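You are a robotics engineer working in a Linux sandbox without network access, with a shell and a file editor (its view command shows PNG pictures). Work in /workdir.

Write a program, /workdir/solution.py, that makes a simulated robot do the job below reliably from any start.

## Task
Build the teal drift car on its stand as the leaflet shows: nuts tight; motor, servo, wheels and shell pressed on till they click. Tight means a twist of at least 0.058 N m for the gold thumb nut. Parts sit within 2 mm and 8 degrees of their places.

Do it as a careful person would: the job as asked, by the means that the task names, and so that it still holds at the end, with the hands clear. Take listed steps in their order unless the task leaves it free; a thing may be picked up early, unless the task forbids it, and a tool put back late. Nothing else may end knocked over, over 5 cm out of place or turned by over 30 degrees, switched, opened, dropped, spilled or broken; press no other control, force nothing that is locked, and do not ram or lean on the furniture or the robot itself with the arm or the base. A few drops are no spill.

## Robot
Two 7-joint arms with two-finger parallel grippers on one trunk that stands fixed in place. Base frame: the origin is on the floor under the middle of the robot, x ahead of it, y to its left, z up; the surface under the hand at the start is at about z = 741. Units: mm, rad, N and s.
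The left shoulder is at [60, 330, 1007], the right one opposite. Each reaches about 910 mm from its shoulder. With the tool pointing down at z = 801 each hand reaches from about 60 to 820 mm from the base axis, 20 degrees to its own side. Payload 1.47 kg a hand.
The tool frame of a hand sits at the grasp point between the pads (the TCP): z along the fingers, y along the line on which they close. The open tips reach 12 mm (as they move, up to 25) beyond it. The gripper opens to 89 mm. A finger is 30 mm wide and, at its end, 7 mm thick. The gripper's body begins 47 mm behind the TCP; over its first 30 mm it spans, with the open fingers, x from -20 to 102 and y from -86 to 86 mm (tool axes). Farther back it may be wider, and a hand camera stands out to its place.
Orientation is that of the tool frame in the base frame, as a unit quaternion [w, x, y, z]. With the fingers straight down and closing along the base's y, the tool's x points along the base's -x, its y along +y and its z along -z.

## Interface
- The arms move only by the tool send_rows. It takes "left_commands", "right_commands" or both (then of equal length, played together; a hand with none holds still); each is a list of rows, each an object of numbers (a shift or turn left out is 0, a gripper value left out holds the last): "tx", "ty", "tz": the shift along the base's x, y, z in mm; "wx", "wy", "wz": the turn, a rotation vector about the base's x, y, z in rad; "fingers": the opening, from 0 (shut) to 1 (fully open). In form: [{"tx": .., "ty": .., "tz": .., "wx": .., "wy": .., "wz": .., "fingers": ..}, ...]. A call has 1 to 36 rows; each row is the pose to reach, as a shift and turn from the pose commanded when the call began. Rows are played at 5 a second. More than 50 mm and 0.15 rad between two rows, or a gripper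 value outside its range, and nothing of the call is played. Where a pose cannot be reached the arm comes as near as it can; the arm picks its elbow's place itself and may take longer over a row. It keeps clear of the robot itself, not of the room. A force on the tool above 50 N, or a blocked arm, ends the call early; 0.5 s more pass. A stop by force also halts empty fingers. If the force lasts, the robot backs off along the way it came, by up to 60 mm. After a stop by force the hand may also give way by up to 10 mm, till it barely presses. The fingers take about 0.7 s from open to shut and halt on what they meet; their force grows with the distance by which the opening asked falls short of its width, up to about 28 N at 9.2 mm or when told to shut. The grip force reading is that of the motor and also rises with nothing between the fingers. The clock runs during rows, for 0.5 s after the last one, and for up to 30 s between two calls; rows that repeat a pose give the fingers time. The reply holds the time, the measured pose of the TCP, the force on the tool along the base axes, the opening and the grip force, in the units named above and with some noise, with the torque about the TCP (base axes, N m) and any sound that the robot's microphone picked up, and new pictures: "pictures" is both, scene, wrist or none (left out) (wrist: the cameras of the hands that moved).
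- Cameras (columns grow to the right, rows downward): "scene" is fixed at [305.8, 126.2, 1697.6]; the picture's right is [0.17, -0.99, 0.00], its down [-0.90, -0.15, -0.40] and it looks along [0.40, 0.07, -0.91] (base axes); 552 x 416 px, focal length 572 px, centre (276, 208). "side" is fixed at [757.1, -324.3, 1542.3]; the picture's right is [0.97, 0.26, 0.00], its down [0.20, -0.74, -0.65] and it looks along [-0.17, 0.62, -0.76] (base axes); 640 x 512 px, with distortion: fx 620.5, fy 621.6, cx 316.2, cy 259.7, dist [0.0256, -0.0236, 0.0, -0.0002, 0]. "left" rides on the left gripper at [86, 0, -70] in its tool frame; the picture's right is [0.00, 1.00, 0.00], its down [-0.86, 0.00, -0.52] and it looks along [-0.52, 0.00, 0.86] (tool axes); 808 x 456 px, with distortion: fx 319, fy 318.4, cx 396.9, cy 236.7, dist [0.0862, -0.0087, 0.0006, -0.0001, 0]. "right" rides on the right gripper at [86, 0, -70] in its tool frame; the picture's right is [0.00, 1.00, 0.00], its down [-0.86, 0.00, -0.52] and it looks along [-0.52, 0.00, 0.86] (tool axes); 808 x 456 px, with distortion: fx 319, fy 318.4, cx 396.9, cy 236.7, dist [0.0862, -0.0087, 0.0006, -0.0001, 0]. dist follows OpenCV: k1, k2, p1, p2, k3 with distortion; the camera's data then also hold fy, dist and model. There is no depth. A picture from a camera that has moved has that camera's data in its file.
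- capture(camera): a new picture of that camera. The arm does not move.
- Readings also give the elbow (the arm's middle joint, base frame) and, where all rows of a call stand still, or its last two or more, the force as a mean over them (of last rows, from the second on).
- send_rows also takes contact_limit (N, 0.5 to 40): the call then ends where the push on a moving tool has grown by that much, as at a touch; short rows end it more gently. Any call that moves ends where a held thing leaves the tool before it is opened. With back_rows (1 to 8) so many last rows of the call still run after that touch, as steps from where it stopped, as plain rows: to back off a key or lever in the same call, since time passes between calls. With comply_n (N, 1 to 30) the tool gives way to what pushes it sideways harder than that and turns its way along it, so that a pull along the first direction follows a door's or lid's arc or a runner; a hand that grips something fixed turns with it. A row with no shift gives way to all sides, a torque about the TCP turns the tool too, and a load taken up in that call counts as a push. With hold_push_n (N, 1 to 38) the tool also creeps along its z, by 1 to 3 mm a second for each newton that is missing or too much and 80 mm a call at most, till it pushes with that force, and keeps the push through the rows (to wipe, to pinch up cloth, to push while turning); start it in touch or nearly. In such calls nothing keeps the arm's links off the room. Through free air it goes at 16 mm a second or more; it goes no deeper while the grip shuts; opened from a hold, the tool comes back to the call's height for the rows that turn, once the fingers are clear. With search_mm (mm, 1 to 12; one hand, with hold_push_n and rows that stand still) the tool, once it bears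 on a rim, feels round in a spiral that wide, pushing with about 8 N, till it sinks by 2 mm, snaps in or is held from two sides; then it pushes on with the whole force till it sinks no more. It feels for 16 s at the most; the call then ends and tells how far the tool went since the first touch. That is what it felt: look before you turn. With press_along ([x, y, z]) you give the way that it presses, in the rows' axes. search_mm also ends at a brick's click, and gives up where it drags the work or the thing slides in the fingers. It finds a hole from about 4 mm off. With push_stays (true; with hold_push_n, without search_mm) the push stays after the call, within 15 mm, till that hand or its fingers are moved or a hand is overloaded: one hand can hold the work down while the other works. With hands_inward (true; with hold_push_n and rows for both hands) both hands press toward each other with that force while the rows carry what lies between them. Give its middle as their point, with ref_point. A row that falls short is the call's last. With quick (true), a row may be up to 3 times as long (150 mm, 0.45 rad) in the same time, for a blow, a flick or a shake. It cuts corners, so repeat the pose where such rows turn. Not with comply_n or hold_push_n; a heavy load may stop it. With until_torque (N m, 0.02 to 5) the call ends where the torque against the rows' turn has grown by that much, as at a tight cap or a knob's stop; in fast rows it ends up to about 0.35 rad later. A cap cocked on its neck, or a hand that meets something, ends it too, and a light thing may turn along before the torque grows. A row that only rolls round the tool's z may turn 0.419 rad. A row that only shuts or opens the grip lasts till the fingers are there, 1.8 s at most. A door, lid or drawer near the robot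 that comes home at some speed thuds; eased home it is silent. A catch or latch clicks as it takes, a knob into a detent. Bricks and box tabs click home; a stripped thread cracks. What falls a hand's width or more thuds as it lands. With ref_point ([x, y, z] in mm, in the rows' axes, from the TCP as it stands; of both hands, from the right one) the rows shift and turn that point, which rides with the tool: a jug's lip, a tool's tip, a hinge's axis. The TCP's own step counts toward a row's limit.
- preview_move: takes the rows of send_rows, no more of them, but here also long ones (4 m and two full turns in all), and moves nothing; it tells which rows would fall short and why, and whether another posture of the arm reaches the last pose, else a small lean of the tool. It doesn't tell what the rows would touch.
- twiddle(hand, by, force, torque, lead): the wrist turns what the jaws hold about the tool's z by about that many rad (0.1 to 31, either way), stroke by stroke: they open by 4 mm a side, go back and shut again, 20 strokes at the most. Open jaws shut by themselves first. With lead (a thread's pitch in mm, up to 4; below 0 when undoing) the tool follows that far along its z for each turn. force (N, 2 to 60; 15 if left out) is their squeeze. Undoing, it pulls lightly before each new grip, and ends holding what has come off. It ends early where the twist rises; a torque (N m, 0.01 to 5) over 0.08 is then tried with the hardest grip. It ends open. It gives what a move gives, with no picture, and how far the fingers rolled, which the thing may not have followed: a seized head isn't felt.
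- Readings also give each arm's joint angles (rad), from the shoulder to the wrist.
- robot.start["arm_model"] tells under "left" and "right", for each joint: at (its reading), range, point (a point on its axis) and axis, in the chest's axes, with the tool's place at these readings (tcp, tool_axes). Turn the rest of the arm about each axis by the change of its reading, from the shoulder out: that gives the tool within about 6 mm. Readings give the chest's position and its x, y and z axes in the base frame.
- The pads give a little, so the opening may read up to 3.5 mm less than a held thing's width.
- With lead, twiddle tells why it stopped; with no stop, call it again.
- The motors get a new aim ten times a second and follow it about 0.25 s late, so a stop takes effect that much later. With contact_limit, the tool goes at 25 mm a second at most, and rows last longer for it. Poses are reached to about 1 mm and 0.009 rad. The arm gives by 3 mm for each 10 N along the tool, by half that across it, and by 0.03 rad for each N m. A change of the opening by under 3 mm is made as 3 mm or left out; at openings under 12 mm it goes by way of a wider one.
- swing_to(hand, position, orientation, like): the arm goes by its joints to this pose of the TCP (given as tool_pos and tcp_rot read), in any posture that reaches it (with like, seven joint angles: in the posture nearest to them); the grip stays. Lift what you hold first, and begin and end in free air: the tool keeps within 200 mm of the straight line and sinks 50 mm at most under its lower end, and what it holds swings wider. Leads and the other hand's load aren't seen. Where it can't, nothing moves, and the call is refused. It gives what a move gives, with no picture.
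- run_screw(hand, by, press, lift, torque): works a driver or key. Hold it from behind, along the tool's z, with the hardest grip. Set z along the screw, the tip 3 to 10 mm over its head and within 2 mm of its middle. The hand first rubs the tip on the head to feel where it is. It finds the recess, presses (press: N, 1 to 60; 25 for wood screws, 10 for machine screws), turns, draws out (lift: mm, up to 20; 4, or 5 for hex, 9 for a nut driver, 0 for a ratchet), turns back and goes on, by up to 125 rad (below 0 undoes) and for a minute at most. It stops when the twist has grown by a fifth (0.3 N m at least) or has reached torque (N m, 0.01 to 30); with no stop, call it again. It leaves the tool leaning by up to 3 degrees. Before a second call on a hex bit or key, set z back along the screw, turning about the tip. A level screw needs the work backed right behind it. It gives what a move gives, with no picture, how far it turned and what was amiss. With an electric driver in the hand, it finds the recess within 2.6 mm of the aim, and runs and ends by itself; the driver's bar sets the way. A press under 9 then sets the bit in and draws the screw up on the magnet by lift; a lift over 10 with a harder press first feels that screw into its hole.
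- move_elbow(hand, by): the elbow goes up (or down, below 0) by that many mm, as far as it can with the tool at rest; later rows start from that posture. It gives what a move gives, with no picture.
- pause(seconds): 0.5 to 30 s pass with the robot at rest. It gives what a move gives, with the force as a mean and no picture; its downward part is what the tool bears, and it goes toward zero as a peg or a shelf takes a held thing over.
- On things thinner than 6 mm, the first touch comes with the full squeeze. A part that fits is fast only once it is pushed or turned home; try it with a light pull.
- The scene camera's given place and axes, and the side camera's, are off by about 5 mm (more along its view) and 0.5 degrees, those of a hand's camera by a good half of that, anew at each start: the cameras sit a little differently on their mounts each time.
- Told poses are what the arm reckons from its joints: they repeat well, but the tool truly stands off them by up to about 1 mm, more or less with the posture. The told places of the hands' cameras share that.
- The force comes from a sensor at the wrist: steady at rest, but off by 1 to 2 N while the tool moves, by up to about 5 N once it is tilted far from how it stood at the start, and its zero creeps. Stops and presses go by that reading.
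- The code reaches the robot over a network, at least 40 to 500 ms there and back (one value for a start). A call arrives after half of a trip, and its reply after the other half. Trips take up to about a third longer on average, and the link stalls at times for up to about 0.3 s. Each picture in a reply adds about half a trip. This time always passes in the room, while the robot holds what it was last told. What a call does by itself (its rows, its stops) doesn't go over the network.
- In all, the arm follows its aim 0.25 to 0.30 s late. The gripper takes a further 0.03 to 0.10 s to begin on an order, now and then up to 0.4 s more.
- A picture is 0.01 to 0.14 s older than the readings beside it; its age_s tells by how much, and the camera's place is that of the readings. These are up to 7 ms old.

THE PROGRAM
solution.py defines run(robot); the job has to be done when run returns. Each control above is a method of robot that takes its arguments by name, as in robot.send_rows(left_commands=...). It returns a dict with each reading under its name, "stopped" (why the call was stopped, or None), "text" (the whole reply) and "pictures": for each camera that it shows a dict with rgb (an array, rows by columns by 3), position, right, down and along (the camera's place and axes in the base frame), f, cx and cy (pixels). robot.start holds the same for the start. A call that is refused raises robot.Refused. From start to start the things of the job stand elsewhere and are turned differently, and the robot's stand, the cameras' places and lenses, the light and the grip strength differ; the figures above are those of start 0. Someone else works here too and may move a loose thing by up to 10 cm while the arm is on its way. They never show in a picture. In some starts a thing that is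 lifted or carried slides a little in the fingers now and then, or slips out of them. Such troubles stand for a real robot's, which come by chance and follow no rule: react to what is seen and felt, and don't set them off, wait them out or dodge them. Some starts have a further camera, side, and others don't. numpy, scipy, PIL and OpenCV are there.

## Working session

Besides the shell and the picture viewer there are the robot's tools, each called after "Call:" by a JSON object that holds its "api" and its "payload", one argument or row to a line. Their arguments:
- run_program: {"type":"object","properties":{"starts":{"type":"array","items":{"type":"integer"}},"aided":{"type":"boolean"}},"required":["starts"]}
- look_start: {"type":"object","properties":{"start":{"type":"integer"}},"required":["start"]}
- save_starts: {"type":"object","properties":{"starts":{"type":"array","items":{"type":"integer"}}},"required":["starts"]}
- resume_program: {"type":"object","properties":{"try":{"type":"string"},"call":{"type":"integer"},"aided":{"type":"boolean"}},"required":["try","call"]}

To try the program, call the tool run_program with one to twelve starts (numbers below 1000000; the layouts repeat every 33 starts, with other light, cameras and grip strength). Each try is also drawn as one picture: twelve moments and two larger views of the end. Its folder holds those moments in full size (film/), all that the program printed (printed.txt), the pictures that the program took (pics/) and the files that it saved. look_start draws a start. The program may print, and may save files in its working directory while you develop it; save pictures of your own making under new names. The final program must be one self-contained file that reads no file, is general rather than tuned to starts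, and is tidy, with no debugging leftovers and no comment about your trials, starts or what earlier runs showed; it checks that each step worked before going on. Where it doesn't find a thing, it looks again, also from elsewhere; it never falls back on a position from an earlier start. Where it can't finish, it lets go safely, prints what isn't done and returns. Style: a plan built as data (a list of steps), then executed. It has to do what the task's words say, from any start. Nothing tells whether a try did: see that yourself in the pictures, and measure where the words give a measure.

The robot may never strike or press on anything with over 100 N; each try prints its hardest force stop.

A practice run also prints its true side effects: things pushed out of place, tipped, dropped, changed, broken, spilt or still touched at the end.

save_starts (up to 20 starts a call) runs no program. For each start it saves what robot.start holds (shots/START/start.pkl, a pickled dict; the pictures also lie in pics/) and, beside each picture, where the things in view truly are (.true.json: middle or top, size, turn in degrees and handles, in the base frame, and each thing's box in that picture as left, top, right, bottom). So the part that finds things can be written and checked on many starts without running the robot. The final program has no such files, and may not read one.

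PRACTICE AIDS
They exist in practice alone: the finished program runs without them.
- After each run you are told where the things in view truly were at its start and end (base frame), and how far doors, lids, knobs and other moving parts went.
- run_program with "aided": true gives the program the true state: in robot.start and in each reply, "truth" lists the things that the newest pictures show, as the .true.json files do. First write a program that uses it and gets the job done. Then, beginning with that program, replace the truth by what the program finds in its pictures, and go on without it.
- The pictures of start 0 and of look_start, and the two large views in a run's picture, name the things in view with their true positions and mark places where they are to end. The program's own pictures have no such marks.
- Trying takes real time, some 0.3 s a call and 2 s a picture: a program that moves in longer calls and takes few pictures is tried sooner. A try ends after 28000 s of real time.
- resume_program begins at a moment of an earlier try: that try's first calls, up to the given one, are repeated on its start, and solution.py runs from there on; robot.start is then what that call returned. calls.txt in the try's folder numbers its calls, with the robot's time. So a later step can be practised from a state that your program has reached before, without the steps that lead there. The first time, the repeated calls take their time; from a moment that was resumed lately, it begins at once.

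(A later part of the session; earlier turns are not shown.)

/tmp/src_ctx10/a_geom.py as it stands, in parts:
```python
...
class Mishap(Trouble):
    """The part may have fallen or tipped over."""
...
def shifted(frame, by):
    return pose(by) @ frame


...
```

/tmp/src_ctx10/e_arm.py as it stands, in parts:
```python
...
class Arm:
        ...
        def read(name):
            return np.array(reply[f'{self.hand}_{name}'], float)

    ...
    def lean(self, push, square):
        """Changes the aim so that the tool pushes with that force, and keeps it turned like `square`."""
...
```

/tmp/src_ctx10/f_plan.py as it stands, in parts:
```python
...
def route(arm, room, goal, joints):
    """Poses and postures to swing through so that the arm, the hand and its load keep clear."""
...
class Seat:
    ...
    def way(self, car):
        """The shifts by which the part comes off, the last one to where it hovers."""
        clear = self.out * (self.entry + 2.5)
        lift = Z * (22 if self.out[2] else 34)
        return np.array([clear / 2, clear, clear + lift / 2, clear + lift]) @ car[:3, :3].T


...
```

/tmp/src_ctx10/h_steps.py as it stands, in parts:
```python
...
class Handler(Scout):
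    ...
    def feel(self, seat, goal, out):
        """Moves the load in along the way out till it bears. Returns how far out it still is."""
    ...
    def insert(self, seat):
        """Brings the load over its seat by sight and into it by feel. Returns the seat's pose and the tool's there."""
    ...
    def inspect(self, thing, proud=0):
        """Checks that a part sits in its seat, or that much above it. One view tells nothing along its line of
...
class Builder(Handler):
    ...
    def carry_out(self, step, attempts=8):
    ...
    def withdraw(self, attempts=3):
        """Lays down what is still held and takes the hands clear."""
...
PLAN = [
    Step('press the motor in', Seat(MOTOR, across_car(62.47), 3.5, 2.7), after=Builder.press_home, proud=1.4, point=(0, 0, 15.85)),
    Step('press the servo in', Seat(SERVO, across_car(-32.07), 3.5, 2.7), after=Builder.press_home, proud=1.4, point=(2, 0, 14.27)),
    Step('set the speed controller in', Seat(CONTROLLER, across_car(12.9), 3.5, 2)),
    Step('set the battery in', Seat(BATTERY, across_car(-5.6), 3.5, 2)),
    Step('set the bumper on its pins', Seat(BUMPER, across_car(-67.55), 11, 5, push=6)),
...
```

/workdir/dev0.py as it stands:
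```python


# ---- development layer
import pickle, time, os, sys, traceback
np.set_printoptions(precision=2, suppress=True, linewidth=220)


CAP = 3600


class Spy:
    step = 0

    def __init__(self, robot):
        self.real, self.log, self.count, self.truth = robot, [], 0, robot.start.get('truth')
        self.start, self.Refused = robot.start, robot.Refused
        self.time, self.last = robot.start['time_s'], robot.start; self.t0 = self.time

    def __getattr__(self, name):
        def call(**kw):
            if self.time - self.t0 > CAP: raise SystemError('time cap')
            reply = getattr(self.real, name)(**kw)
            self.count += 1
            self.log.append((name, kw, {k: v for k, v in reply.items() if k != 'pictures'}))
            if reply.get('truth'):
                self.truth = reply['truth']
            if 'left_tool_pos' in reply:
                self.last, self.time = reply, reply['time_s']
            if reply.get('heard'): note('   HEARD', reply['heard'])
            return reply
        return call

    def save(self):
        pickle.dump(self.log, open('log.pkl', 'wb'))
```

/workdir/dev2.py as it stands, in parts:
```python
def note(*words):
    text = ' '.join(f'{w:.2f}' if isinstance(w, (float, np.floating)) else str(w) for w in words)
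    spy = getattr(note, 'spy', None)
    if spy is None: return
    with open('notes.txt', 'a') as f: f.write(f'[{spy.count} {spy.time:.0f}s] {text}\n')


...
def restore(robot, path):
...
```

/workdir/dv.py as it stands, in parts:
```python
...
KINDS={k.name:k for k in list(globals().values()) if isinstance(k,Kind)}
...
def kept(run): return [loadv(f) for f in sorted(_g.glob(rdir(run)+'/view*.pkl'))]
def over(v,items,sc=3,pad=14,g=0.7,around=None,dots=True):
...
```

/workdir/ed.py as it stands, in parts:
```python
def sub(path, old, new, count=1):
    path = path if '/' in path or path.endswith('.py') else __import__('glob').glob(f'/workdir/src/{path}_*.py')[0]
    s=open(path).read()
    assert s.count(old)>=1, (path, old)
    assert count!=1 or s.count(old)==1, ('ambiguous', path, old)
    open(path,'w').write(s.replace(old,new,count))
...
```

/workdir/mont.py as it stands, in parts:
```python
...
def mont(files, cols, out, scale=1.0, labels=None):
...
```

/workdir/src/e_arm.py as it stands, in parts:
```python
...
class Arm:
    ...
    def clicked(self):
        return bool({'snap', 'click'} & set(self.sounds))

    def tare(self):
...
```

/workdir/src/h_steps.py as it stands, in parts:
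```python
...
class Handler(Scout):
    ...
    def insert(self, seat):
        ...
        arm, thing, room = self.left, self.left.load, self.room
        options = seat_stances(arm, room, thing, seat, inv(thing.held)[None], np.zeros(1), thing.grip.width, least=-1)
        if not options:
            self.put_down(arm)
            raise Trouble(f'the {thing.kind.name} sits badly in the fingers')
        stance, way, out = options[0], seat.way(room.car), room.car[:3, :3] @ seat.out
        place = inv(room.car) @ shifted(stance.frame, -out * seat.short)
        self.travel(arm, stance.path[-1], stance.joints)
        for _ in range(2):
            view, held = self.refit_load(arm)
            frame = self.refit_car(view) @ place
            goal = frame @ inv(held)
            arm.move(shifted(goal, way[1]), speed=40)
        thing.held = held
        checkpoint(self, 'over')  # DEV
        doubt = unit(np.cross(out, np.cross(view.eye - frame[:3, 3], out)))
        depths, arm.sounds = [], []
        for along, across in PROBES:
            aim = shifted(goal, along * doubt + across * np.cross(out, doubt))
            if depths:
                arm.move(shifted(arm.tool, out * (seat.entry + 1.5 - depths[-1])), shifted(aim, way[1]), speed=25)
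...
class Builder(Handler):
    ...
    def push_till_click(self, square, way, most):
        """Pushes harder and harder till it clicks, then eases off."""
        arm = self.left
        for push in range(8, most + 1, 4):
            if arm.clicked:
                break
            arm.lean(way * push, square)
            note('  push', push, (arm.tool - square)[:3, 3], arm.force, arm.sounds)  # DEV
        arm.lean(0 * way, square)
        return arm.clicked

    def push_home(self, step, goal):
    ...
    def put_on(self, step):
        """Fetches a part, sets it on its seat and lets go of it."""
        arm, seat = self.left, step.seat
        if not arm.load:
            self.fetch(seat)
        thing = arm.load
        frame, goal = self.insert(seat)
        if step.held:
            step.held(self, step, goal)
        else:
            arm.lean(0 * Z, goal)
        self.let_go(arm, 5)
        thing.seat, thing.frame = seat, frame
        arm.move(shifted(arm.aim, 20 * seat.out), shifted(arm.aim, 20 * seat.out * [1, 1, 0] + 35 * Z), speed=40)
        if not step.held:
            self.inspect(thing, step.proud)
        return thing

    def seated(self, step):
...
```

```bash
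cd /workdir && cat src/d_kit.py && sed -n 1,130p src/f_plan.py
```

```text
# ---------------------------------------------------------------- the kit

@dataclass
class Grip:
    """Two opposite faces of a part: the axis across them, where they lie on it, points spread over them,
    how far beyond their middle the finger tips may reach, and by how many degrees the pads may lean on them."""
    axis: int
    span: tuple
    face: np.ndarray
    depths: tuple
    leans: tuple

    @property
    def width(self):
        return self.span[1] - self.span[0]

    @property
    def area(self):
        return np.sort(np.ptp(self.face, axis=0))[1:].prod()


def flat_grip(axis, span, first, second, depths=(-1, 0, 1, 2, 3, 4.5, 6, 8), leans=(0,)):
    """Faces that cover these ranges of the two axes after the grip's axis."""
    a, b = np.meshgrid(*(np.linspace(low, high, 17)[1::2] for low, high in (first, second)))
    return Grip(axis, span, np.roll(np.c_[a.ravel(), b.ravel(), np.full(64, np.mean(span))], axis + 1, axis=1),
                depths, leans)


UPRIGHT, OVER = pose(), pose(turn=X * np.pi)
SIDES, ENDS = ([pose(turn=s * axis * np.pi / 2) for s in (1, -1)] for axis in (X, Y))


@dataclass(eq=False)
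class Kind:
    """A kind of part. Its frame has z up as it is to sit; the first grip is the one to fit it with."""
    name: str
    colour: str
    shape: Shape
    spans: list
    grips: list = ()
    spins: int = 1
    rests: tuple = (UPRIGHT,)

    def turns(self):
        """The turns about z that leave the part as it was."""
        return np.array([pose(turn=Z * 2 * np.pi * k / self.spins) for k in range(self.spins)])

    @property
    def middle(self):
        return Z * (self.shape.corners.min(0) + self.shape.corners.max(0)) / 2

    @property
    def size(self):
        return np.ptp(self.shape.corners, axis=0).max()

    @property
    def area(self):
        return np.sort(np.ptp(self.shape.corners, axis=0))[1:].prod()

    def turned_over(self, frame):
        return frame @ pose(2 * self.middle, X * np.pi)

    def apart(self, first, second):
        """How far two poses of the part differ: at its middle, and in angle."""
        turns = inv(first) @ second @ self.turns()
        cosine = (np.trace(turns[:, :3, :3], axis1=1, axis2=2).max() - 1) / 2 if self.spins < 3 else turns[0, 2, 2]
        return np.linalg.norm(apply(first, self.middle) - apply(second, self.middle)), np.arccos(np.clip(cosine, -1, 1))


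def brick(name, colour, half_x, half_y, height, radius, patches=()):
    xs, ys, zs = both(half_x), both(half_y), (0, height)
    grips = [flat_grip(0, xs, both(half_y - radius / 2), zs), flat_grip(1, ys, zs, both(half_x - radius))]
    return Kind(name, colour, Shape([slab(half_x, half_y, radius, zs, colour)], patches), [(xs, ys, zs)], grips, 2,
                (UPRIGHT, OVER, SIDES[0], ENDS[0]))


def arc(start, middle, stop):
    share = np.linspace(-1, 1, 7)[:-1, None]
    start, middle, stop = np.array([start, middle, stop], float)
    return middle + share * (stop - start) / 2 + share ** 2 * ((start + stop) / 2 - middle)


def pane(front, side, rear, nose, tail):
    """A window across the shell, from three points of its right edge and the middles of its other two."""
    front, side, rear, mirror = np.array([front, side, rear, (1, -1, 1)], float)
    outline = [arc(front * mirror, nose, front), arc(front, side, rear), arc(rear, tail, rear * mirror),
               arc(rear * mirror, side * mirror, front * mirror)]
    return Patch(np.vstack(outline), unit(np.cross(rear - front, Y)), 'teal')


def shell_shape():
    def section(x, low, foot, top, high):
        return [(x, -foot, low), (x, foot, low), (x, top, high), (x, -top, high)]

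    body = [(-76, 1, 25, 23, 14), (-62, 0, 28, 26, 22), (-31, 0, 29, 28, 27.5), (58, 0, 29, 27, 30), (76, 4, 27, 26, 30)]
    cabin = [(-30, 27, 27, 26, 27.5), (-2, 27, 28, 20, 40), (35, 27, 28, 20.5, 39.5), (56, 27, 27, 25, 30.4)]
    solids = [Solid(np.array([section(*a), section(*b)], float), 'teal')
              for run in (body, cabin) for a, b in zip(run, run[1:])]
    patches = [pane((-27.7, 26.2, 28.6), (-15, 23, 35), (-2.2, 20.2, 40.8), (-32.4, 0, 30.2), (-3.9, 0, 42.2)),
               pane((35.1, 20.9, 40.3), (45.6, 23.4, 36), (56.1, 25.8, 31.1), (35.9, 0, 41.7), (57.2, 0, 32.7)),
               Patch(slab(5, 27.2, 3.1, [32.5], 'black').ends[0] + 71.2 * X, Z, 'black')]
    return Shape([], [patch.at(pose(-1.2 * Z)) for patch in patches], solids, 1.5)


def chassis_solids():
    solids = [block(both(72.4), both(14.9), (0, FLOOR), 'black')]
    for x, half_x, half_y in ((-32.07, 6, 12), (-5.6, 7.9, 22), (12.9, 8, 13.5), (62.47, 8, 12.5)):
        for s in (-1, 1):
            solids += [block((x + s * half_x, x + s * (half_x + 1.1)), both(half_y + 1.1), (FLOOR, 5.3), 'black'),
                       block((x - half_x, x + half_x), (s * half_y, s * (half_y + 1.1)), (FLOOR, 5.3), 'black')]
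    solids += [block(xs, both(8.9), (FLOOR, 14.9), 'azure') for xs in ((-52.05, -38.6), (39.4, 52.4))]
    solids += [rod((x, 0, 0), 2.7, (14.9, 24.6), 'black') for x in POSTS]
    for x in STUDS:
        solids += [rod((x, 0, 0), 3.27, (FLOOR, SHOULDER), 'azure'), rod((x, 0, 0), 2, (SHOULDER, 22.6), 'metal')]
    for s in (-1, 1):
        solids += [block((-72.4, -61.5), (s * 14.9, s * 16.9), (0, FLOOR), 'black'),
                   block((-17.2, 21.35), (s * 14.9, s * 25), (0, FLOOR), 'black'),
                   block((-21.1, 25.1), (s * 25.5, s * 29), (-4, 3.3), 'metal'),
                   rod((-67.55, s * 10, 0), 1.5, (FLOOR, 12.2), 'metal')]
        for x in AXLES:
            solids += [block((x - 2.3, x + 2.3), (s * 16.2, s * 19), (2.6, 14.8), 'azure'),
                       rod((x, 0, AXLE_Z), 3.8, (s * 19, s * 21.5), 'metal', 1),
                       rod((x, 0, AXLE_Z), 1.35, (s * 21.5, s * 26.8), 'metal', 1)]
    return solids + [rod((53.2, 0, 9.25), 7.1, (-15, -13), 'metal', 1)]


def spans_of(solids):
    return [tuple(zip(solid.ends.min((0, 1)), solid.ends.max((0, 1)))) for solid in solids]


FLOOR, SHOULDER, AXLE_Z = 1.86, 13.57, 9.38
POSTS, STUDS, AXLES = (-46.04, 49.44), (-19.06, 27.42), (-46.03, 44.97)
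SPRINGS = [((x - 7, x + 3), both(16), (2, 16)) for x in AXLES]
STAND = [((-56, 60), both(36.5), (-55, -49.5)), ((-28, 32), both(11.5), (-49, 0)), ((-21.1, 25.1), both(29), (-5, 0))]
CHASSIS = Kind('chassis', 'black', Shape(chassis_solids(), [], [block(*span, 'metal') for span in STAND], 1.5),
               spans_of(chassis_solids()) + SPRINGS + STAND)

MOTOR = Kind('motor', 'orange',
             Shape([block(both(11.83), both(7.38), (0, 3.84), 'black'), rod((0, 0, 8.83), 7.02, both(11.41), 'orange', 0),
                    rod((0, 0, 8.83), 2.74, (13.94, 16.23), 'gold', 0)]),
             [(both(11.8), both(7.4), (0, 15.9)), ((11.8, 16.2), both(2.8), (6, 11.6))],
             [flat_grip(0, (-11.41, 16.23), both(2.3), (6.5, 11.1)), flat_grip(1, both(7.2), (1, 9.5), both(11))],
             rests=(UPRIGHT, OVER, *SIDES, ENDS[1]))
SERVO = Kind('servo', 'blue',
             Shape([block(both(11.28), both(5.19), (0, 12.47), 'blue'), rod((5.79, 0, 0), 4.38, (12.83, 14.27), 'white')]),
             [(both(11.3), both(5.3), (0, 12.5)), ((1.4, 10.2), both(4.4), (12.5, 14.3))],
             [flat_grip(0, both(11.3), both(5), (0, 12.4)), flat_grip(1, both(5.3), (0, 12.4), both(11))],
             rests=(UPRIGHT, OVER, *SIDES, *ENDS))
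CONTROLLER = replace(brick('speed controller', 'green', 12.9, 7.06, 10.85, 0.9),
                     shape=Shape([slab(12.9, 7.06, 0.9, (0, 8.86), 'green')], [],
                                 [block((x - 0.6, x + 0.6), both(6.8), (8.86, 10.85), 'green')
                                  for x in np.linspace(-11.2, 11.2, 9)]))
BATTERY = brick('battery', 'yellow', 21.35, 7.2, 10.3, 1.3)
BUMPER = brick('bumper', 'pink', 20.95, 4.96, 9.76, 3.4, [disc((x, 0, 9.77), 1.89, Z, 'pink') for x in both(10)])
DECK = Kind('top deck', 'red',
            Shape([slab(28.08, 8.02, 4, (0, 1.6), 'red')], [disc((x, 0, 1.61), 2.2, Z, 'red') for x in both(23.15)]),
            [(both(28), both(8), (0, 1.6))],
            [flat_grip(0, both(28.08), both(4), (0, 1.6), (1.2, 3.5, 4.5, 6)),
             flat_grip(1, both(8), (0, 1.6), both(12), (1.2, 3, 3.7, 4.5))], 2,
            (UPRIGHT, pose(11.05 * Z)))
NUT = Kind('nut', 'gold', Shape([rod((0, 0, 0), 6.4, (3, 11.77), 'gold'), rod((0, 0, 0), 4.75, (0, 3), 'gold')],
                                [disc((0, 0, 11.78), 1.93, Z, 'black'), disc((0, 0, -0.01), 1.93, -Z, 'black')]),
           [(both(6.4), both(4.5), (0, 11.8)), (both(4.5), both(6.4), (0, 11.8))],
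           [flat_grip(0, both(6.4), both(2), (3, 11.8))], 24, (UPRIGHT, OVER, SIDES[0]))
WHEEL = Kind('wheel', 'black', Shape([rod((0, 0, 0), 12.25, both(4.25), 'black')], [disc(4.26 * way, 10.2, way, 'black') for way in (Z, -Z)]),
             [(both(12.5), both(6), both(4.5)), (both(6), both(12.5), both(4.5)), (both(10), both(10), both(4.5))],
             [flat_grip(0, both(12.5), both(2.5), both(4))], 24, (SIDES[0], UPRIGHT, OVER))
SHELL = Kind('shell', 'teal', shell_shape(), [(both(78), both(30), (0, 32)), ((-25, 55), both(25), (32, 43))],
             [flat_grip(1, both(29.5), (8, 26), both(16), (4, 7, 10, 13), (0, -4, 4, -8, 8, -12, 12))], rests=(UPRIGHT, OVER, *SIDES))
RACK = Kind('rack', 'tan',
            Shape([slab(43.85, 14.9, 3, (0, 3.6), 'tan')]
                  + [block(x + np.array(xs), ys, (3.6, 8.6), 'tan') for x in both(22.1) for s in (-1, 1)
                     for xs, ys in ((both(11.4), (s * 5, s * 7.9)), ((s * 8.8, s * 11.4), both(5)))], spacing=1.5),
            [(both(44), both(15), (0, 4)), (both(33.5), both(8), (4, 9))], spins=2)
REST = Kind('rest', 'tan',
            Shape([slab(21.4, 14.9, 2, (0, 3.3), 'tan')]
                  + [block((s * 15, s * 18.6), both(12.9), (3.3, 11.05), 'tan') for s in (-1, 1)]),
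            [(both(21.4), both(14.9), (0, 3.3))] + [((s * 15, s * 18.6), both(12.9), (3.3, 11.05)) for s in (-1, 1)],
            spins=2)


# ---------------------------------------------------------------- the workplace

FINGERS_DOWN = np.diag([1.0, -1, -1])
TABLE_LEVEL, NEAR_EDGE = 742, 300
HOVER = 45
PAD_SETBACK = 1.2
MOST_FALL = 14
SHOVE = 35
PINCH = 2  # how far the finger tips aim into the mat to pinch up something thin


@dataclass(eq=False)
class Thing:
    """Something that was seen, and what it rests in. While a hand has it by a grip, `held` is its pose in the
    tool's frame; once it is on the car, `seat` tells where."""
    kind: Kind
    frame: np.ndarray
    views: list = field(default_factory=list)
    support: 'Thing' = None
    grip: Grip = None
    held: np.ndarray = None
    seat: 'Seat' = None

    @property
    def middle(self):
        return apply(self.frame, self.kind.middle)

    def rest(self):
        """The way in which it lies on the table."""
        ups = (self.frame @ self.kind.turns())[:, 2, :3]
        return max(self.kind.rests, key=lambda rest: (ups @ rest[2, :3]).max() - rest[2, 3])

    def better_rests(self):
        """The ways to lie that are nearer to the kind's first and best one."""
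        best = self.kind.rests[0][2, :3]
        return [rest for rest in self.kind.rests if (rest - self.rest())[2, :3] @ best > 0.5]

    def boxes(self):
        return Boxes(self.kind.spans, self.frame)


class Room:
    """The stand with what is round it, the things on the table, and the tool's poses in which the fingers missed."""
    MAT = ((-165, 185), both(340))
    STAND_HEIGHT = 55

    def __init__(self, car):
        self.car, self.level, self.things, self.missed = car, car[2, 3] - self.STAND_HEIGHT, [], []

    def furniture(self, pinch=0):
        """The table, the wall, the leaflets that lean back behind the mat, and the next workplace."""
        corner = pose((*self.car[:2, 3], self.level))
        flat = [(both(900), both(1500), (-100, -pinch)), (both(900), (355, 500), (0, 1200)),
                ((-180, 205), (-1500, -412), (0, 50)), ((85, 160), (-480, -412), (0, 175))]
        leaning = [((0, 150), span, (0, 350)) for span in (both(190), (-900, -470))]
        return Boxes(flat, corner) + Boxes(leaning, corner @ pose((205, 0, -2), Y * 38 * DEG))

    def standing(self, without=None):
        """The car and the other things."""
        others = [thing.boxes() for thing in self.things if thing is not without and thing.held is None]
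        return sum(others, Boxes(CHASSIS.spans, self.car))

    def obstacles(self, without=None):
        return self.furniture(self.pinch(without) if without else 0) + self.standing(without)

    def pinch(self, thing):
        return (PINCH + self.level - self.surface(thing.middle)) * (thing.middle[2] < self.level + 2.2)

    def screens(self, *without):
        """What may stand between a camera and the thing looked at."""
        return [(CHASSIS.shape, self.car)] + [(thing.kind.shape, thing.frame) for thing in self.things
                                              if thing not in without and thing.held is None]

    def count(self, kind):
        return sum(thing.kind is kind for thing in self.things)

    def loose(self, kind):
        return [thing for thing in self.things if thing.kind is kind and not thing.seat and thing.held is None]

    def holds(self, place):
        """Whether a place is on this workplace's part of the table."""
        x, y = (place - self.car[:3, 3])[:2]
        return -395 < y < 355 and NEAR_EDGE < place[0] and x < 215

    def ways_out(self, thing):
        """How a thing may swerve as it is lifted: not at all, or away from the car where it lies close to that."""
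        x, y, z = thing.middle - self.car[:3, 3]
        away = np.array([x - np.clip(x, -45, 45), y, 0])
        room_left = np.linalg.norm(away) - thing.kind.size / 2
        return [0 * away] + [slope * unit(away) for slope, near in ((1.5, 55), (5, 20)) if room_left < near and z < 0]

    def mat_margin(self, place):
        """How far inside the mat's edge a place is."""
        return min(min(at - low, high - at) for at, (low, high) in zip(place - self.car[:3, 3], self.MAT))

    def surface(self, place):
        return self.level - 2 * (self.mat_margin(place) < 0)


# ---------------------------------------------------------------- grasps and ways

@dataclass
class Stance:
    """An arm at a thing: the thing's pose, the tool's pose in the thing's frame, the tool's path from there
    to where it hovers, and the posture at that hover."""
    arm: Arm
    frame: np.ndarray
    grasp: np.ndarray
    path: np.ndarray
    joints: np.ndarray
    cost: float
    thing: Thing = None
    grip: Grip = None
    opening: float = WIDEST
    settles: bool = False


def grasps(kind, grip, pitches, offsets, slides=(0,)):
    """Tool poses on a grip, in the part's frame, and what each costs for the part of the faces that it misses.

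    The tool is pitched about the grip's axis and offset along its own x, at places slid along the faces' length.
    """
    across, length = np.eye(3)[grip.axis], np.ptp(grip.face, axis=0)
    offset, depth = (np.ravel(values) for values in np.meshgrid(offsets, grip.depths))
    poses, costs = [], []
    for side, pitch, slide in itertools.product((1, -1) if kind.spins == 1 else (1,), pitches, slides):
        along = rot(across * pitch * DEG) @ -Z
        axes = np.array([np.cross(side * across, along), side * across, along]).T
```

```bash
cd /workdir && sed -n 130,482p src/f_plan.py | grep -n -A32 "^class Seat" && cat > /tmp/e1.py <<'E'
import sys; sys.path.insert(0,'/workdir')
from ed import *
sub('e', """        return bool({'snap', 'click'} & set(self.sounds))
""", """        \"\"\"Whether a part was heard to click, and not to pop out again.\"\"\"
        return next((sound != 'pop' for sound in reversed(self.sounds) if sound in ('snap', 'click', 'pop')), False)
""")
sub('h', """        \"\"\"Pushes harder and harder till it clicks, then eases off.\"\"\"""", """        \"\"\"Pushes harder and harder till it clicks, then eases off. Returns whether the part stays in.\"\"\"""")
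sub('h', """        arm.lean(0 * way, square)
        return arm.clicked
""", """        for _ in range(2):
            arm.lean(0 * way, square)
            note('  eased', (arm.tool - square)[:3, 3], arm.force, arm.sounds)  # DEV
        return arm.clicked
""")
sub('h', """        if not step.held:
            self.inspect(thing, step.proud)
        return thing
""", """        if step.held and not arm.clicked:
            thing.seat = None
            raise Mishap(f'the {thing.kind.name} has popped off')
        self.inspect(thing, step.proud)
        return thing
""")
E
python3 /tmp/e1.py && cat > exp.py <<'E'


def experiment(robot):
    job, k = restore(robot, '/workdir/runs/030_start147/state_0459_over.pkl'); route.job = job
    real_insert = job.insert
    def once(seat):
        job.insert = real_insert
        arm, room = job.left, job.room
        out = room.car[:3, :3] @ seat.out
        goal = shifted(arm.aim, -seat.way(room.car)[1]); arm.sounds = []
        job.feel(seat, goal, out)
        return room.car @ seat.frame, goal
    job.insert = once
    job.recover0 = job.recover
    for step in PLAN[k:]:
        if not job.carry_out(step): print('FAILED', step.text); break
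    job.withdraw()
E
./build.sh dev0.py dev1.py dev2.py exp.py && python3 -c "import solution" && grep -n "^459\|^458\|^460" runs/030_start147/calls.txt | cut -c1-150
```

```text
143:class Seat:
144-    """Where a part goes, in the car's frame. The part first meets it `entry` mm out, and has found its way in
145-    once it is less than `caught` mm out; the fingers bring it to `short` mm out. Then the grasps to consider,
146-    and the force to feel the way in with."""
147-    kind: Kind
148-    frame: np.ndarray
149-    entry: float
150-    caught: float
151-    short: float = 0
152-    out: np.ndarray = field(default_factory=lambda: Z)
153-    grips: int = 1
154-    pitches: tuple = tuple(range(-50, 51, 10))
155-    offsets: tuple = (0, -3, 3, -6, 6, -9, 9)
156-    push: float = 5
157-
158-    def way(self, car):
159-        """The shifts by which the part comes off, the last one to where it hovers."""
160-        clear = self.out * (self.entry + 2.5)
161-        lift = Z * (22 if self.out[2] else 34)
162-        return np.array([clear / 2, clear, clear + lift / 2, clear + lift]) @ car[:3, :3].T
163-
164-
165-def seat_stances(arm, room, thing, seat, grasp_poses, costs, width, window=0.5, least=0.3):
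166-    frames = room.car @ shifted(seat.frame, seat.out * seat.short) @ thing.kind.turns()
167-    return stances(arm, room, thing, frames, grasp_poses, costs, hand_spans(width, width + 5), seat.way(room.car),
168-                   window=window, least=least)
169-
170-
171-def press_stances(arm, room, thing, point):
172-    """The ways to bring the tips of the shut fingers down on a point of a seated thing, best first."""
173-    choices = np.array(list(itertools.product((0, -8, 8, -16, 16), range(0, 360, 15), (0, -3, 3, -6, 6))))
174-    poses = np.array([pose(point, rot(X * tilt * DEG) @ rot(Z * yaw * DEG) @ FINGERS_DOWN) @ pose((offset, 0, 0.5 - tip_depth(0)))
175-                      for tilt, yaw, offset in choices])
458:458 986.5 s capture
459:459 987.8 s send_rows
460:460 990.2 s send_rows
```

Call:
{"api": "resume_program", "payload": {
  "try": "030_start147",
  "call": 459,
  "aided": true
}}

```text
start 147: the program ran to its end; ended at 1122 s after 89 calls; force stops 0; side effects: none; picture: runs/031_start147/film.png
truly, at the start (base frame, mm): green speed controller middle [743.0, 428.0, 747.0], turned 60.0 degrees; yellow battery middle [767.0, 245.0, 747.0], turned -103.0 degrees; pink foam bumper middle [771.0, 373.0, 747.0], turned 158.0 degrees; red top deck middle [617.0, 36.0, 754.0], turned -51.0 degrees; orange kit motor middle [734.0, 318.0, 750.0], turned 57.0 degrees; blue steering servo middle [812.0, 123.0, 749.0], turned 173.0 degrees; gold thumb nut middle [726.0, -11.0, 748.0], turned -172.0 degrees; gold thumb nut middle [752.0, 35.0, 748.0], turned -173.0 degrees; white-spoked kit wheel middle [594.0, 253.0, 758.0], turned -30.0 degrees; white-spoked kit wheel middle [632.0, 231.0, 758.0], turned -30.0 degrees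; white-spoked kit wheel middle [628.0, -37.0, 758.0], turned 147.0 degrees; white-spoked kit wheel middle [664.0, -61.0, 758.0], turned 147.0 degrees; teal body shell middle [603.0, -168.0, 764.0], turned 116.0 degrees; wheel rack middle [612.0, 242.0, 746.0], turned -120.0 degrees; kit chassis middle [655.0, 125.0, 810.0], turned -90.0 degrees
truly, at the end (base frame, mm): green speed controller middle [669.0, 125.0, 804.0], turned 90.0 degrees; yellow battery middle [651.0, 125.0, 804.0], turned -90.0 degrees; pink foam bumper middle [588.0, 125.0, 804.0], turned 90.0 degrees; red top deck middle [660.0, 125.0, 812.0], turned -91.0 degrees; orange kit motor middle [718.0, 123.0, 807.0], turned -90.0 degrees; blue steering servo middle [624.0, 125.0, 806.0], turned -90.0 degrees; gold thumb nut middle [683.0, 126.0, 819.0], turned -177.0 degrees; gold thumb nut middle [637.0, 126.0, 819.0], turned 94.0 degrees; white-spoked kit wheel middle [610.0, 99.0, 806.0], turned -180.0 degrees; white-spoked kit wheel middle [701.0, 152.0, 806.0], turned 0.0 degrees; white-spoked kit wheel middle [610.0, 152.0, 806.0], turned -180.0 degrees; white-spoked kit wheel middle [701.0, 99.0, 806.0], turned 0.0 degrees; teal body shell middle [654.0, 126.0, 823.0], turned -89.0 degrees; wheel rack middle [612.0, 242.0, 746.0], turned -120.0 degrees; kit chassis middle [656.0, 126.0, 810.0], turned -90.0 degrees; green start lamp middle [540.0, -340.0, 755.0], turned -81.0 degrees
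```

```bash
cd /workdir && cat runs/031_start147/printed.txt && cut -c1-170 runs/031_start147/notes.txt
```

```text
[459 988s] == press the front left wheel on
[461 991s]   felt [-0.21 -0.78  0.73] [ 0.2 -4.4 -0.2] []
[462 993s]   push 8 [-0.11 -0.78  0.53] [ 0.2 -7.1  1.7] []
[463 994s]   push 12 [-0.01 -0.68  0.93] [ -0.1 -10.8   2.3] []
[464 995s]   push 16 [ 0.29 -0.48  0.73] [ -1.9 -15.    3.1] []
[465 996s]    HEARD snap
[465 996s]   push 20 [ 0.19  3.22 -0.47] [ -1.4 -15.5   4.7] ['snap']
[466 998s]   eased [-0.01  2.82 -0.57] [ 2.4 -2.2 -0.6] ['snap']
[467 999s]   eased [ 0.29  2.72 -0.37] [-2.4  1.1  0.6] ['snap']
[470 1003s]   car [-0.    0.34  0.23  0.02  0.07 -1.13] 0.63
[470 1003s]   inspect [-0.   -1.41  1.25] 0.16 0.10 0.95 0.29
[470 1003s] == press the rear left wheel on
[470 1003s]  relocating to [520.   -74.6  755.14] [ 87.75 -23.51 -23.51] 1.92 None
[477 1021s] calibrated right [ 0.6   2.71  2.33 -0.06 -0.43  0.26] 741.44 404 3
[477 1021s]  take wheel right at [664.41 -59.74 759.48] cost 1.5 axis 0 off -0 depth 4.5 tilt 0 open +12
[480 1028s]   shows 0.30
[480 1028s]   hover [ 1.11 -0.01  0.88  0.01 -0.37 -0.  ]
[482 1030s]   near [ 0.88 -0.03 -0.16 -0.01  0.22 -0.  ] 0.94
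[482 1030s]   shows 0.52
[483 1032s]   down [-0.05  0.28  0.04 -0.18  0.03  0.05] [ 0.1  0.1 -0.4] None
[489 1038s]   held [-0.19  0.03 -0.22] [-0.   -0.57  0.03] 0.63 24.80
[491 1043s]   laid [ 0.7   0.26 -0.33 -0.13  0.03 -0.25] [0.  0.2 0.3] stop
[494 1048s]  take wheel left at [520.57 -74.12 755.14] cost 0.9 axis 0 off 8 depth 3.0 tilt 0 open +12
[497 1053s]   shows 0.42
[497 1053s]   options [np.float64(0.59)]
[497 1053s]   hover [ 1.39 -0.05 -0.09  0.15 -0.98  0.  ]
[499 1055s]   near [-0.17 -0.01  0.2   0.01  0.23 -0.  ] 1.00
[499 1055s]   shows 0.63
[500 1057s]   down [ 0.19 -0.65 -0.19 -0.24 -0.53 -0.15] [-0.4 -0.1  0. ] None
[507 1065s]   held [ 0.08 -0.12 -2.15] [-0.   -0.02 -0.17] 0.59 24.80
[507 1065s]   car [ 0.13 -0.08  0.29  0.01  0.18 -1.02] 0.63
[509 1068s]   held [-0.04 -0.11 -2.15] [-0.   -0.54 -0.11] 0.59 24.80
[509 1068s]   car [-0.19  0.18  0.08 -0.    0.16 -1.  ] 0.58
[511 1071s]   felt [ 0.03 -0.09  0.5 ] [ 0.5 -2.6 -0.6] []
[512 1072s]   push 8 [0.53 0.21 0.  ] [ 2.1 -7.   0.3] []
[513 1074s]   push 12 [ 0.73  0.51 -0.4 ] [ -0.1 -10.4   2.6] []
[514 1075s]    HEARD snap
[514 1075s]   push 16 [ 0.83  1.61 -0.1 ] [ -0.2 -14.6   2.9] ['snap']
[515 1077s]   eased [ 0.53  1.11 -0.2 ] [-0.1 -3.1  1.3] ['snap']
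[516 1078s]   eased [ 0.53  0.31 -0.3 ] [ 0.2  0.1 -1.2] ['snap']
[519 1082s]   car [ 0.34 -0.44  0.27  0.03  0.12 -0.57] 0.65
[519 1082s]   inspect [-0.19 -0.46  0.28] 0.23 0.70 0.87 0.23
[519 1082s] == press the shell on
[519 1082s]  take shell left at [ 603.15 -167.57  763.18] cost 1.3 axis 1 off -0 depth 10.0 tilt 4 open +12
[522 1086s]   shows 0.59
[522 1086s]   options [np.float64(0.65), np.float64(0.07)]
[522 1086s]   hover [-1.37 -0.27 -0.46 -0.04  0.14  0.26]
[524 1088s]   near [ 0.09 -0.1   0.11  0.   -0.05 -0.07] 0.89
[524 1088s]   shows 0.60
[525 1090s]   down [-0.28  0.21  0.3   0.18  0.13  0.36] [ 0.4 -0.3  0.1] None
[534 1102s]   held [ 0.06  0.28 -0.48] [-0.2  -0.64  1.29] 0.54 56.80
[534 1102s]   car [ 0.48  0.   -0.02 -0.    0.01 -0.15] 0.31
[536 1103s]   held [ 0.23 -1.3  -1.3 ] [-0.84 -0.28  1.11] 0.59 61.60
[536 1103s]   car [ 0.14 -0.   -0.   -0.    0.   -0.06] 0.91
[539 1109s]   felt [-0.08  0.85  1.37] [0.4 1.5 4.6] []
[540 1110s]   push 8 [-0.08  0.85  1.17] [ 0.8 -1.   6.5] []
[541 1112s]    HEARD snap
[541 1112s]   push 12 [-0.08  1.15  0.67] [ 0.3  0.1 10.6] ['snap']
[542 1113s]   eased [0.12 1.55 0.97] [-0.5 -0.2  2.4] ['snap']
[543 1114s]   eased [0.02 1.85 1.07] [ 0.2  0.4 -0.6] ['snap']
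[546 1117s]   car [0. 0. 0. 0. 0. 0.] 0.00
[546 1117s]   inspect [0.34 0.26 0.02] 0.38 0.80 0.93 0.60
[548 1122s] END cpu 9.51 wall 190.60 MB 225
```

```bash
cd /workdir && cat src/g_find.py | sed -n 1,140p; cat dv.py
```

```text
# ---------------------------------------------------------------- finding things

LEAST_EVIDENCE, GOOD_EVIDENCE, SURE_EVIDENCE = 0.2, 0.35, 0.42
MIRRORING = {'gold'}
TELLING = 5  # how much more a small piece of another colour counts: it tells which way round a part lies


def sampled(image, pixels):
    pixels = pixels.astype(np.float32)
    return cv2.remap(image, pixels[..., 0], pixels[..., 1], cv2.INTER_LINEAR)


def find_car(views, around, reach, step):
    """The chassis as a dark cross with two blue blocks on it, within reach of a place."""
    def grid(xs, ys, z):
        return [(x, y, z) for x in xs for y in ys]

    blocks = grid((-50, -41, 42, 50), (-6, 0, 6), 14.9)
    plate = grid((-68, -58, -32, -8, 12, 34, 62), (-10, 10), FLOOR) + grid((-8, 12), (-19, 19), FLOOR)
    beside = grid((-80, 80), (-10, 10), 0) + grid((-62, 66), (-25, 25), 0)
    places = np.array(grid(*[np.arange(-reach, reach, step)] * 2, 0)) + around
    scores = sum(sign * sampled(view.match(colour), view.project(places[:, None] + points)).mean(1) for view in views
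                 for sign, colour, points in ((2, 'azure', blocks), (1, 'black', plate), (-1, 'black', beside)))
    return fit_edges(views, CHASSIS.shape, pose(places[scores.argmax()]), (3, 3, 1, 0.5, 0.5, 3))


def fill(image, pixels, value):
    cv2.fillConvexPoly(image, cv2.convexHull(np.round(16 * pixels).astype(np.int32)), value, shift=4)


def outlines(view, shape, frame):
    """Each solid of a shape with its corners in the picture, the farthest first."""
    corners = apply(frame, shape.corners)
    stops = np.cumsum([solid.ends.size // 3 for solid in shape.solids])[:-1]
    parts = zip(shape.solids, np.split(corners, stops), np.split(view.project(corners), stops))
    return sorted(parts, key=lambda part: -np.linalg.norm(part[1].mean(0) - view.eye))


class Search:
    """Looks for one kind of part by its colours. What known things cover above that level, or in the same colour,
    counts for nothing."""

    def __init__(self, kind, views, screens, level):
        self.kind, self.views, self.screens, self.open = kind, views, screens, {}
        self.colours = sorted({solid.colour for solid in kind.shape.solids} & {*PAINTS, 'black'})
        for view in views:
            self.open[view] = np.ones(view.size[::-1], np.float32)
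            for screen in view.screens + screens:
                for solid, corners, pixels in outlines(view, *screen):
                    if corners[:, 2].max() > level or solid.colour == kind.colour:
                        fill(self.open[view], pixels, 0)

    def evidence(self, view, frame, reach=0):
        """For each shift of up to `reach` px: the pixels for the part less those against it, and how many show."""
        parts = outlines(view, self.kind.shape, frame)
        pixels = np.vstack([part[2] for part in parts])
        low, high = np.floor(pixels.min(0)).astype(int) - 4, np.ceil(pixels.max(0)).astype(int) + 5
        labels = np.zeros((high - low)[::-1], np.uint8)
        for solid, _, pixels in parts:
            fill(labels, pixels - low, 2 + self.colours.index(solid.colour) if solid.colour in self.colours else 1)
        for patch in self.kind.shape.patches:
            if patch.normal @ (apply(inv(frame), view.eye) - patch.outline[0]) > 0:
                fill(labels, view.project(apply(frame, patch.outline)) - low, 1)
        rim = (cv2.dilate(labels, np.ones((7, 7))) > 0) & (labels == 0)

        def crop(image):
            return cv2.warpAffine(image, np.c_[np.eye(2), reach - low], tuple(high - low + 2 * reach), flags=0)

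        def summed(values, mask):
            return cv2.matchTemplate(shown * values, mask.astype(np.float32), cv2.TM_CCORR)

        shown = crop(self.open[view])
        total = 0
        for k, colour in enumerate(self.colours):
            match = crop(view.match(colour))
            weight = 1 if colour in (self.kind.colour, 'black') else TELLING
            total += weight * summed(match if colour in MIRRORING else 1.5 * match - 0.5, labels == 2 + k)
        return total - summed(crop(view.match(self.kind.colour)), rim), summed(1, labels > 1)

    def score(self, frame):
        """The evidence of all views in square mm, and as a share of what should show."""
        middle, sums = apply(frame, self.kind.middle), np.zeros(2)
        for view in self.views:
            if (abs(view.project(middle) / view.size - 0.5) < 0.52).all():
                sums += np.ravel(self.evidence(view, frame)) / view.scale(middle) ** 2
        return sums[0], sums[0] / (sums[1] + 0.15 * self.kind.area)

    def blobs(self, level):
        """Patches of the part's colour, the largest first: their view and their middle on that level."""
        found = []
        for view in self.views:
            mask = cv2.morphologyEx((view.match(self.kind.colour) * self.open[view] > 0.5).astype(np.uint8),
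                                    cv2.MORPH_OPEN, np.ones((2, 2)))
            _, _, stats, centres = cv2.connectedComponentsWithStats(cv2.morphologyEx(mask, cv2.MORPH_CLOSE, np.ones((4, 4))))
            places = view.on_level(centres, level)
            shares = stats[:, 4] / view.scale(places) ** 2 / self.kind.area
            found += [(share, view, place) for share, place in zip(shares[1:], places[1:]) if 0.2 < share < 3]
        return [blob[1:] for blob in sorted(found, key=lambda blob: -min(blob[0], 1 / blob[0]))]

    def guesses(self, view, frames, count=4):
        """The likeliest of these poses in one view, each moved on its level to where it fits best."""
        found = []
        for frame in frames:
            middle = apply(frame, self.kind.middle)
            reach = int(0.35 * self.kind.size * view.scale(middle))
            _, best, _, at = cv2.minMaxLoc(self.evidence(view, frame, reach)[0])
            found.append((best, shifted(frame, view.on_level(view.project(middle) + at - reach, middle[2])[0] - middle)))
        return self.unlike([frame for _, frame in sorted(found, key=lambda guess: -guess[0])], count)

    def placed(self, place, turns, reach, views, floor):
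        """The part in each of these turns, moved within reach of a place to where it fits the views best; best first."""
        offsets = np.array(list(itertools.product(np.linspace(-reach, reach, 17), repeat=3)))
        shifts = [np.round(view.project(place + offsets) - view.project(place)).astype(int) for view in views]
        found = []
        for turn in turns:
            frame = pose(place - turn @ self.kind.middle, turn)
            total = -100 * np.maximum(floor - 1 - apply(frame, self.kind.shape.corners)[:, 2].min() - offsets[:, 2], 0)
            for view, shift in zip(views, shifts):
                far = abs(shift).max()
                total += self.evidence(view, frame, far)[0][shift[:, 1] + far, shift[:, 0] + far] / view.scale(place) ** 2
            found.append((total.max(), shifted(frame, offsets[total.argmax()])))
        return [frame for _, frame in sorted(found, key=lambda guess: -guess[0])]

    def unlike(self, frames, count):
        """The first of these poses that are turned differently from one another."""
        chosen = []
        for frame in frames:
            if len(chosen) < count and all(self.kind.apart(frame, other)[1] > 0.6 for other in chosen):
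                chosen.append(frame)
        return chosen


def settle(room, kind, views, frame, screens, far, lying=True):
    """Refines the pose of a thing on the table, up to about `far` mm; over the mat's edge it may lie aslant."""
    middle = apply(frame, kind.middle)
    level = lying and not -kind.size / 2 < room.mat_margin(middle) < 3
    spread = freedoms(frame, (far, far, 0.2, 0.3, 0.3, 3 * far) if level else (far, far, 1, 4, 4, 3 * far))
    reach = far * max(view.scale(middle) for view in views if view.shows(middle)[0] or view is views[-1])
exec(open('L.py').read())
KINDS={k.name:k for k in list(globals().values()) if isinstance(k,Kind)}
def rdir(run): return _g.glob(f'/workdir/runs/{run:03d}_*')[0] if isinstance(run,int) else run
def loadv(f):
    d=pickle.load(open(f,'rb')); v=View.__new__(View); v.__dict__.update(d); v.size=np.array(v.rgb.shape[1::-1]); v.cache={}; v.screens=[]; v.file=f; return v
def kept(run): return [loadv(f) for f in sorted(_g.glob(rdir(run)+'/view*.pkl'))]
def over(v,items,sc=3,pad=14,g=0.7,around=None,dots=True):
    L=[]
    for sh,T in items:
        idx,o=sh.seen_edges(apply(inv(T),v.eye)); P=apply(T,sh.points[idx]); m=v.shows(P); L.append((v.project(P)[m],o[m]))
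    px=L[0][0] if around is None else v.project(around)
    if len(px)==0: return np.zeros((10,10,3),np.uint8)
    lo=np.maximum(px.min(0)-pad,0).astype(int); hi=np.minimum(px.max(0)+pad,v.size).astype(int)
    im=cv2.resize(gam(v.rgb[lo[1]:hi[1],lo[0]:hi[0],::-1],g),None,fx=sc,fy=sc,interpolation=cv2.INTER_CUBIC)
    for k,(px,oo) in enumerate(L if dots else []):
        for p,o in zip(px,oo): cv2.circle(im,tuple((((p-lo+.5)*sc-.5)*16).astype(int)),10,((0,255,0) if o else (0,255,255)) if k==0 else (255,0,255),-1,cv2.LINE_AA,4)
    return im
def sheet(V,cols=4,sc=3,pad=14,out='v/m.png',car=False,dots=True):
    mont([over(v,[(KINDS[v.kind].shape,v.at)]+([(CHASSIS.shape,v.car)] if car and hasattr(v,'car') else []),sc,pad,dots=dots) for v in V],cols,out,labels=[v.file[-7:-4]+' '+v.tag for v in V])
def log(run): return pickle.load(open(rdir(run)+'/log.pkl','rb'))
```

```bash
cd /workdir && cat > /tmp/i1.py <<'E'
exec(open('dv.py').read())
V=[v for v in kept('runs/031_start147') if v.tag=='inspect']
ims=[]
for v in V:
    ims.append(gam(v.rgb[:,:,::-1],0.7)); ims.append(over(v,[(KINDS[v.kind].shape,v.at)],sc=4,pad=25))
mont(ims,2,'v/m.png')
E
python3 /tmp/i1.py; sed -n 140,263p src/g_find.py
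```

```text
    reach = far * max(view.scale(middle) for view in views if view.shows(middle)[0] or view is views[-1])
    return fit_edges(views, kind.shape, frame, spread, screens, np.geomspace(max(reach, 2.5), 1.5, 4))[0]


def evidence(kind, views, frame, screens=()):
    """The share of a part's colours that shows where it would be in that pose."""
    return Search(kind, views, list(screens), apply(frame, kind.middle)[2]).score(frame)[1]


def spokes_side(views, frame, screens):
    """Above zero where the white spokes of a wheel are on the side that its z points to; the other face is dark."""
    rings, total = np.vstack([circle(0 * Z, radius, 2, 24) for radius in (2, 4, 6, 8)]), 0
    for view in views:
        facing = unit(apply(inv(frame), view.eye))[2]
        points = apply(frame, np.c_[rings, np.full(len(rings), 4.25 * np.sign(facing))])
        if abs(facing) > 0.2 and view.shows(points, screens).all():
            total += facing * np.clip(sampled(view.hsv()[2], view.project(points)[None]).mean() - 0.31, -0.12, 0.12)
    return total


def pattern_side(kind, views, frame, screens):
    """The same for the fins or the print on top of a part whose bottom is plain."""
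    half, total = np.ptp(kind.shape.corners, axis=0) / 2, 0
    x, y = np.meshgrid(np.arange(-0.75 * half[0], 0.75 * half[0], 0.3), np.linspace(-0.5, 0.5, 5) * half[1])
    for view, side in itertools.product(views, (1, -1)):
        face = np.stack([x, y, 0 * x + half[2] * (1 + side)], -1)
        facing, points = side * unit(apply(inv(frame), view.eye) - face.mean((0, 1)))[2], apply(frame, face)
        shown = view.shows(points.reshape(-1, 3), screens).reshape(x.shape)
        if facing > 0.25 and shown.mean() > 0.4:
            values = sampled(view.hsv()[2], view.project(points))
            contrast = abs(values - cv2.blur(values, (11, 1)))[shown].mean() / values[shown].mean()
            total += side * facing * np.clip(np.log(contrast / 0.022 + 1e-6), -1, 1)
    return total


def find_in_rack(room, rack, views):
    """The wheels that stand in a rack."""
    screens = room.screens(rack)
    frames = [rack.frame @ pose((x, 0, 16.45), X * np.pi / 2) for x in both(22.1)]
    frames = [frame for frame in frames if evidence(WHEEL, views, frame, screens) > LEAST_EVIDENCE]
    sides = np.array([spokes_side(views, frame, screens) for frame in frames])
    return [Thing(WHEEL, frame @ (UPRIGHT if side + 0.3 * sides.sum() > 0 else OVER), list(views), rack)
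            for frame, side in zip(frames, sides)]


def find_lying(room, kind, views, count):
    """Up to that many things of a kind that lie on the table the right way up, the surest first."""
    if count <= 0:
        return []
    screens, rests = room.screens(), [rest for rest in kind.rests if rest[2, 2] > 0.9 or rest is kind.rests[0]]
    level = room.level + kind.middle[2] - kind.shape.corners[:, 2].min() + max(rest[2, 3] for rest in rests)
    search, found = Search(kind, views, screens, level), []

    def known(place, things):
        return any(np.linalg.norm((place - thing.middle)[:2]) < 0.5 * kind.size for thing in things)

    for view, place in search.blobs(level):
        if not room.holds(place) or known(place, [thing for share, thing in found if share > GOOD_EVIDENCE]):
            continue
        place[2] = room.surface(place)
        options = []
        for rest in rests:
            yaws = np.arange(0, 360 / kind.spins if abs(rest[2, 2]) > 0.9 else 360, 15) * DEG
            options += search.guesses(view, [laid(kind, rest, place, yaw) for yaw in yaws], 2)
        scored = sorted(((*search.score(frame), frame) for frame in options), key=lambda option: -option[0])
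        if scored[0][1] > LEAST_EVIDENCE / 2:
            options = [settle(room, kind, views, frame, screens, 2.5) for _, _, frame in scored[:3]]
            frame = max(options, key=lambda frame: search.score(frame)[0] * (1 + 0.05 * (frame[2, 2] > 0.9)))
            found.append((search.score(frame)[1], Thing(kind, frame, list(views))))
    chosen = []
    for share, thing in sorted(found, key=lambda pair: -pair[0]):
        if share > GOOD_EVIDENCE and not known(thing.middle, chosen):
            chosen.append(thing)
    return chosen[:count]


def orientations(kind, step):
    """Turns, that many degrees apart, over all the ways in which a part can lie and that differ in outline."""
    tilts = np.arange(0, 181 if kind.spins == 1 or kind is NUT else 91, step) * DEG
    return [rot(Z * yaw) @ rot(X * tilt) @ rot(Z * spin * DEG) for tilt in tilts
            for yaw in np.linspace(0, 2 * np.pi, max(round(360 / step * np.sin(tilt)), 1), endpoint=False)
            for spin in np.arange(0, 360 / kind.spins, step)]


def suspects(room, kind, views):
    """Places on the table or on the car where a lost part may lie, the likeliest first."""
    found, chosen = [], []
    for level in (room.level + 8, room.car[2, 3] + 8, room.car[2, 3] + 20):
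        search, tried = Search(kind, views, room.screens(), level), []
        for _, place in search.blobs(level):
            there = room.holds(place) if level < room.car[2, 3] else (abs(place - room.car[:3, 3]) < (85, 40, 99)).all()
            seen = [view for view in views if view.shows(place)[0]]
            if there and len(tried) < 12 and all(np.linalg.norm(place - other) > 12 for other in tried):
                tried.append(place)
                frame = search.placed(place, orientations(kind, 45), 8, seen, room.surface(place))[0]
                found.append((search.score(frame)[1], apply(frame, kind.middle)))
    for share, place in sorted(found, key=lambda pair: -pair[0]):
        if share > LEAST_EVIDENCE / 2 and all(np.linalg.norm(place - other) > kind.size for other in chosen):
            chosen.append(place)
            note('   suspect', share, place)  # DEV
    return chosen


def find_fallen(room, kind, views, place):
    """The part that lies in any way near a place, from close views all round, and the evidence for it."""
    screens = room.screens()
    search, options = Search(kind, views, screens, place[2] + 3), []
    nearby = [rot(0.2 * np.array(way)) for way in itertools.product((0, -1, 1), (0, -1, 1), (0, -1, 1)[:1 + 2 * (kind.spins < 3)])]
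    for frame in search.unlike(search.placed(place, orientations(kind, 30), 12, views, room.level - 2), 5):
        frame = search.placed(apply(frame, kind.middle), [frame[:3, :3] @ turn for turn in nearby], 4, views, room.level - 2)[0]
        for start in [frame] + [kind.turned_over(frame)] * (kind is NUT):
            frame, edges = fit_edges(views, kind.shape, start, (1.5, 1.5, 1.5, 8, 8, 8), screens, (4, 3, 2, 1.5))
            options.append((search.score(frame)[0] * (1 + 0.3 * edges), frame))
    frame = max(options, key=lambda option: option[0])[1]
    if (spokes_side(views, frame, screens) if kind is WHEEL else
            pattern_side(kind, views, frame, screens) if kind in (CONTROLLER, BATTERY) else 0) < 0:
        frame = fit_edges(views, kind.shape, kind.turned_over(frame), (1, 1, 1, 4, 4, 4), screens, (3, 2, 1.5))[0]
    thing = Thing(kind, frame, list(views))
    flat = laid_flat(room, thing)
    distance, angle = kind.apart(frame, flat)
    if distance < 3 and angle < 12 * DEG:
        flat = settle(room, kind, views, flat, screens, 1.5)
        thing.frame = flat if search.score(flat)[0] > 0.93 * search.score(frame)[0] else frame
    return thing, search.score(thing.frame)[1]
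```

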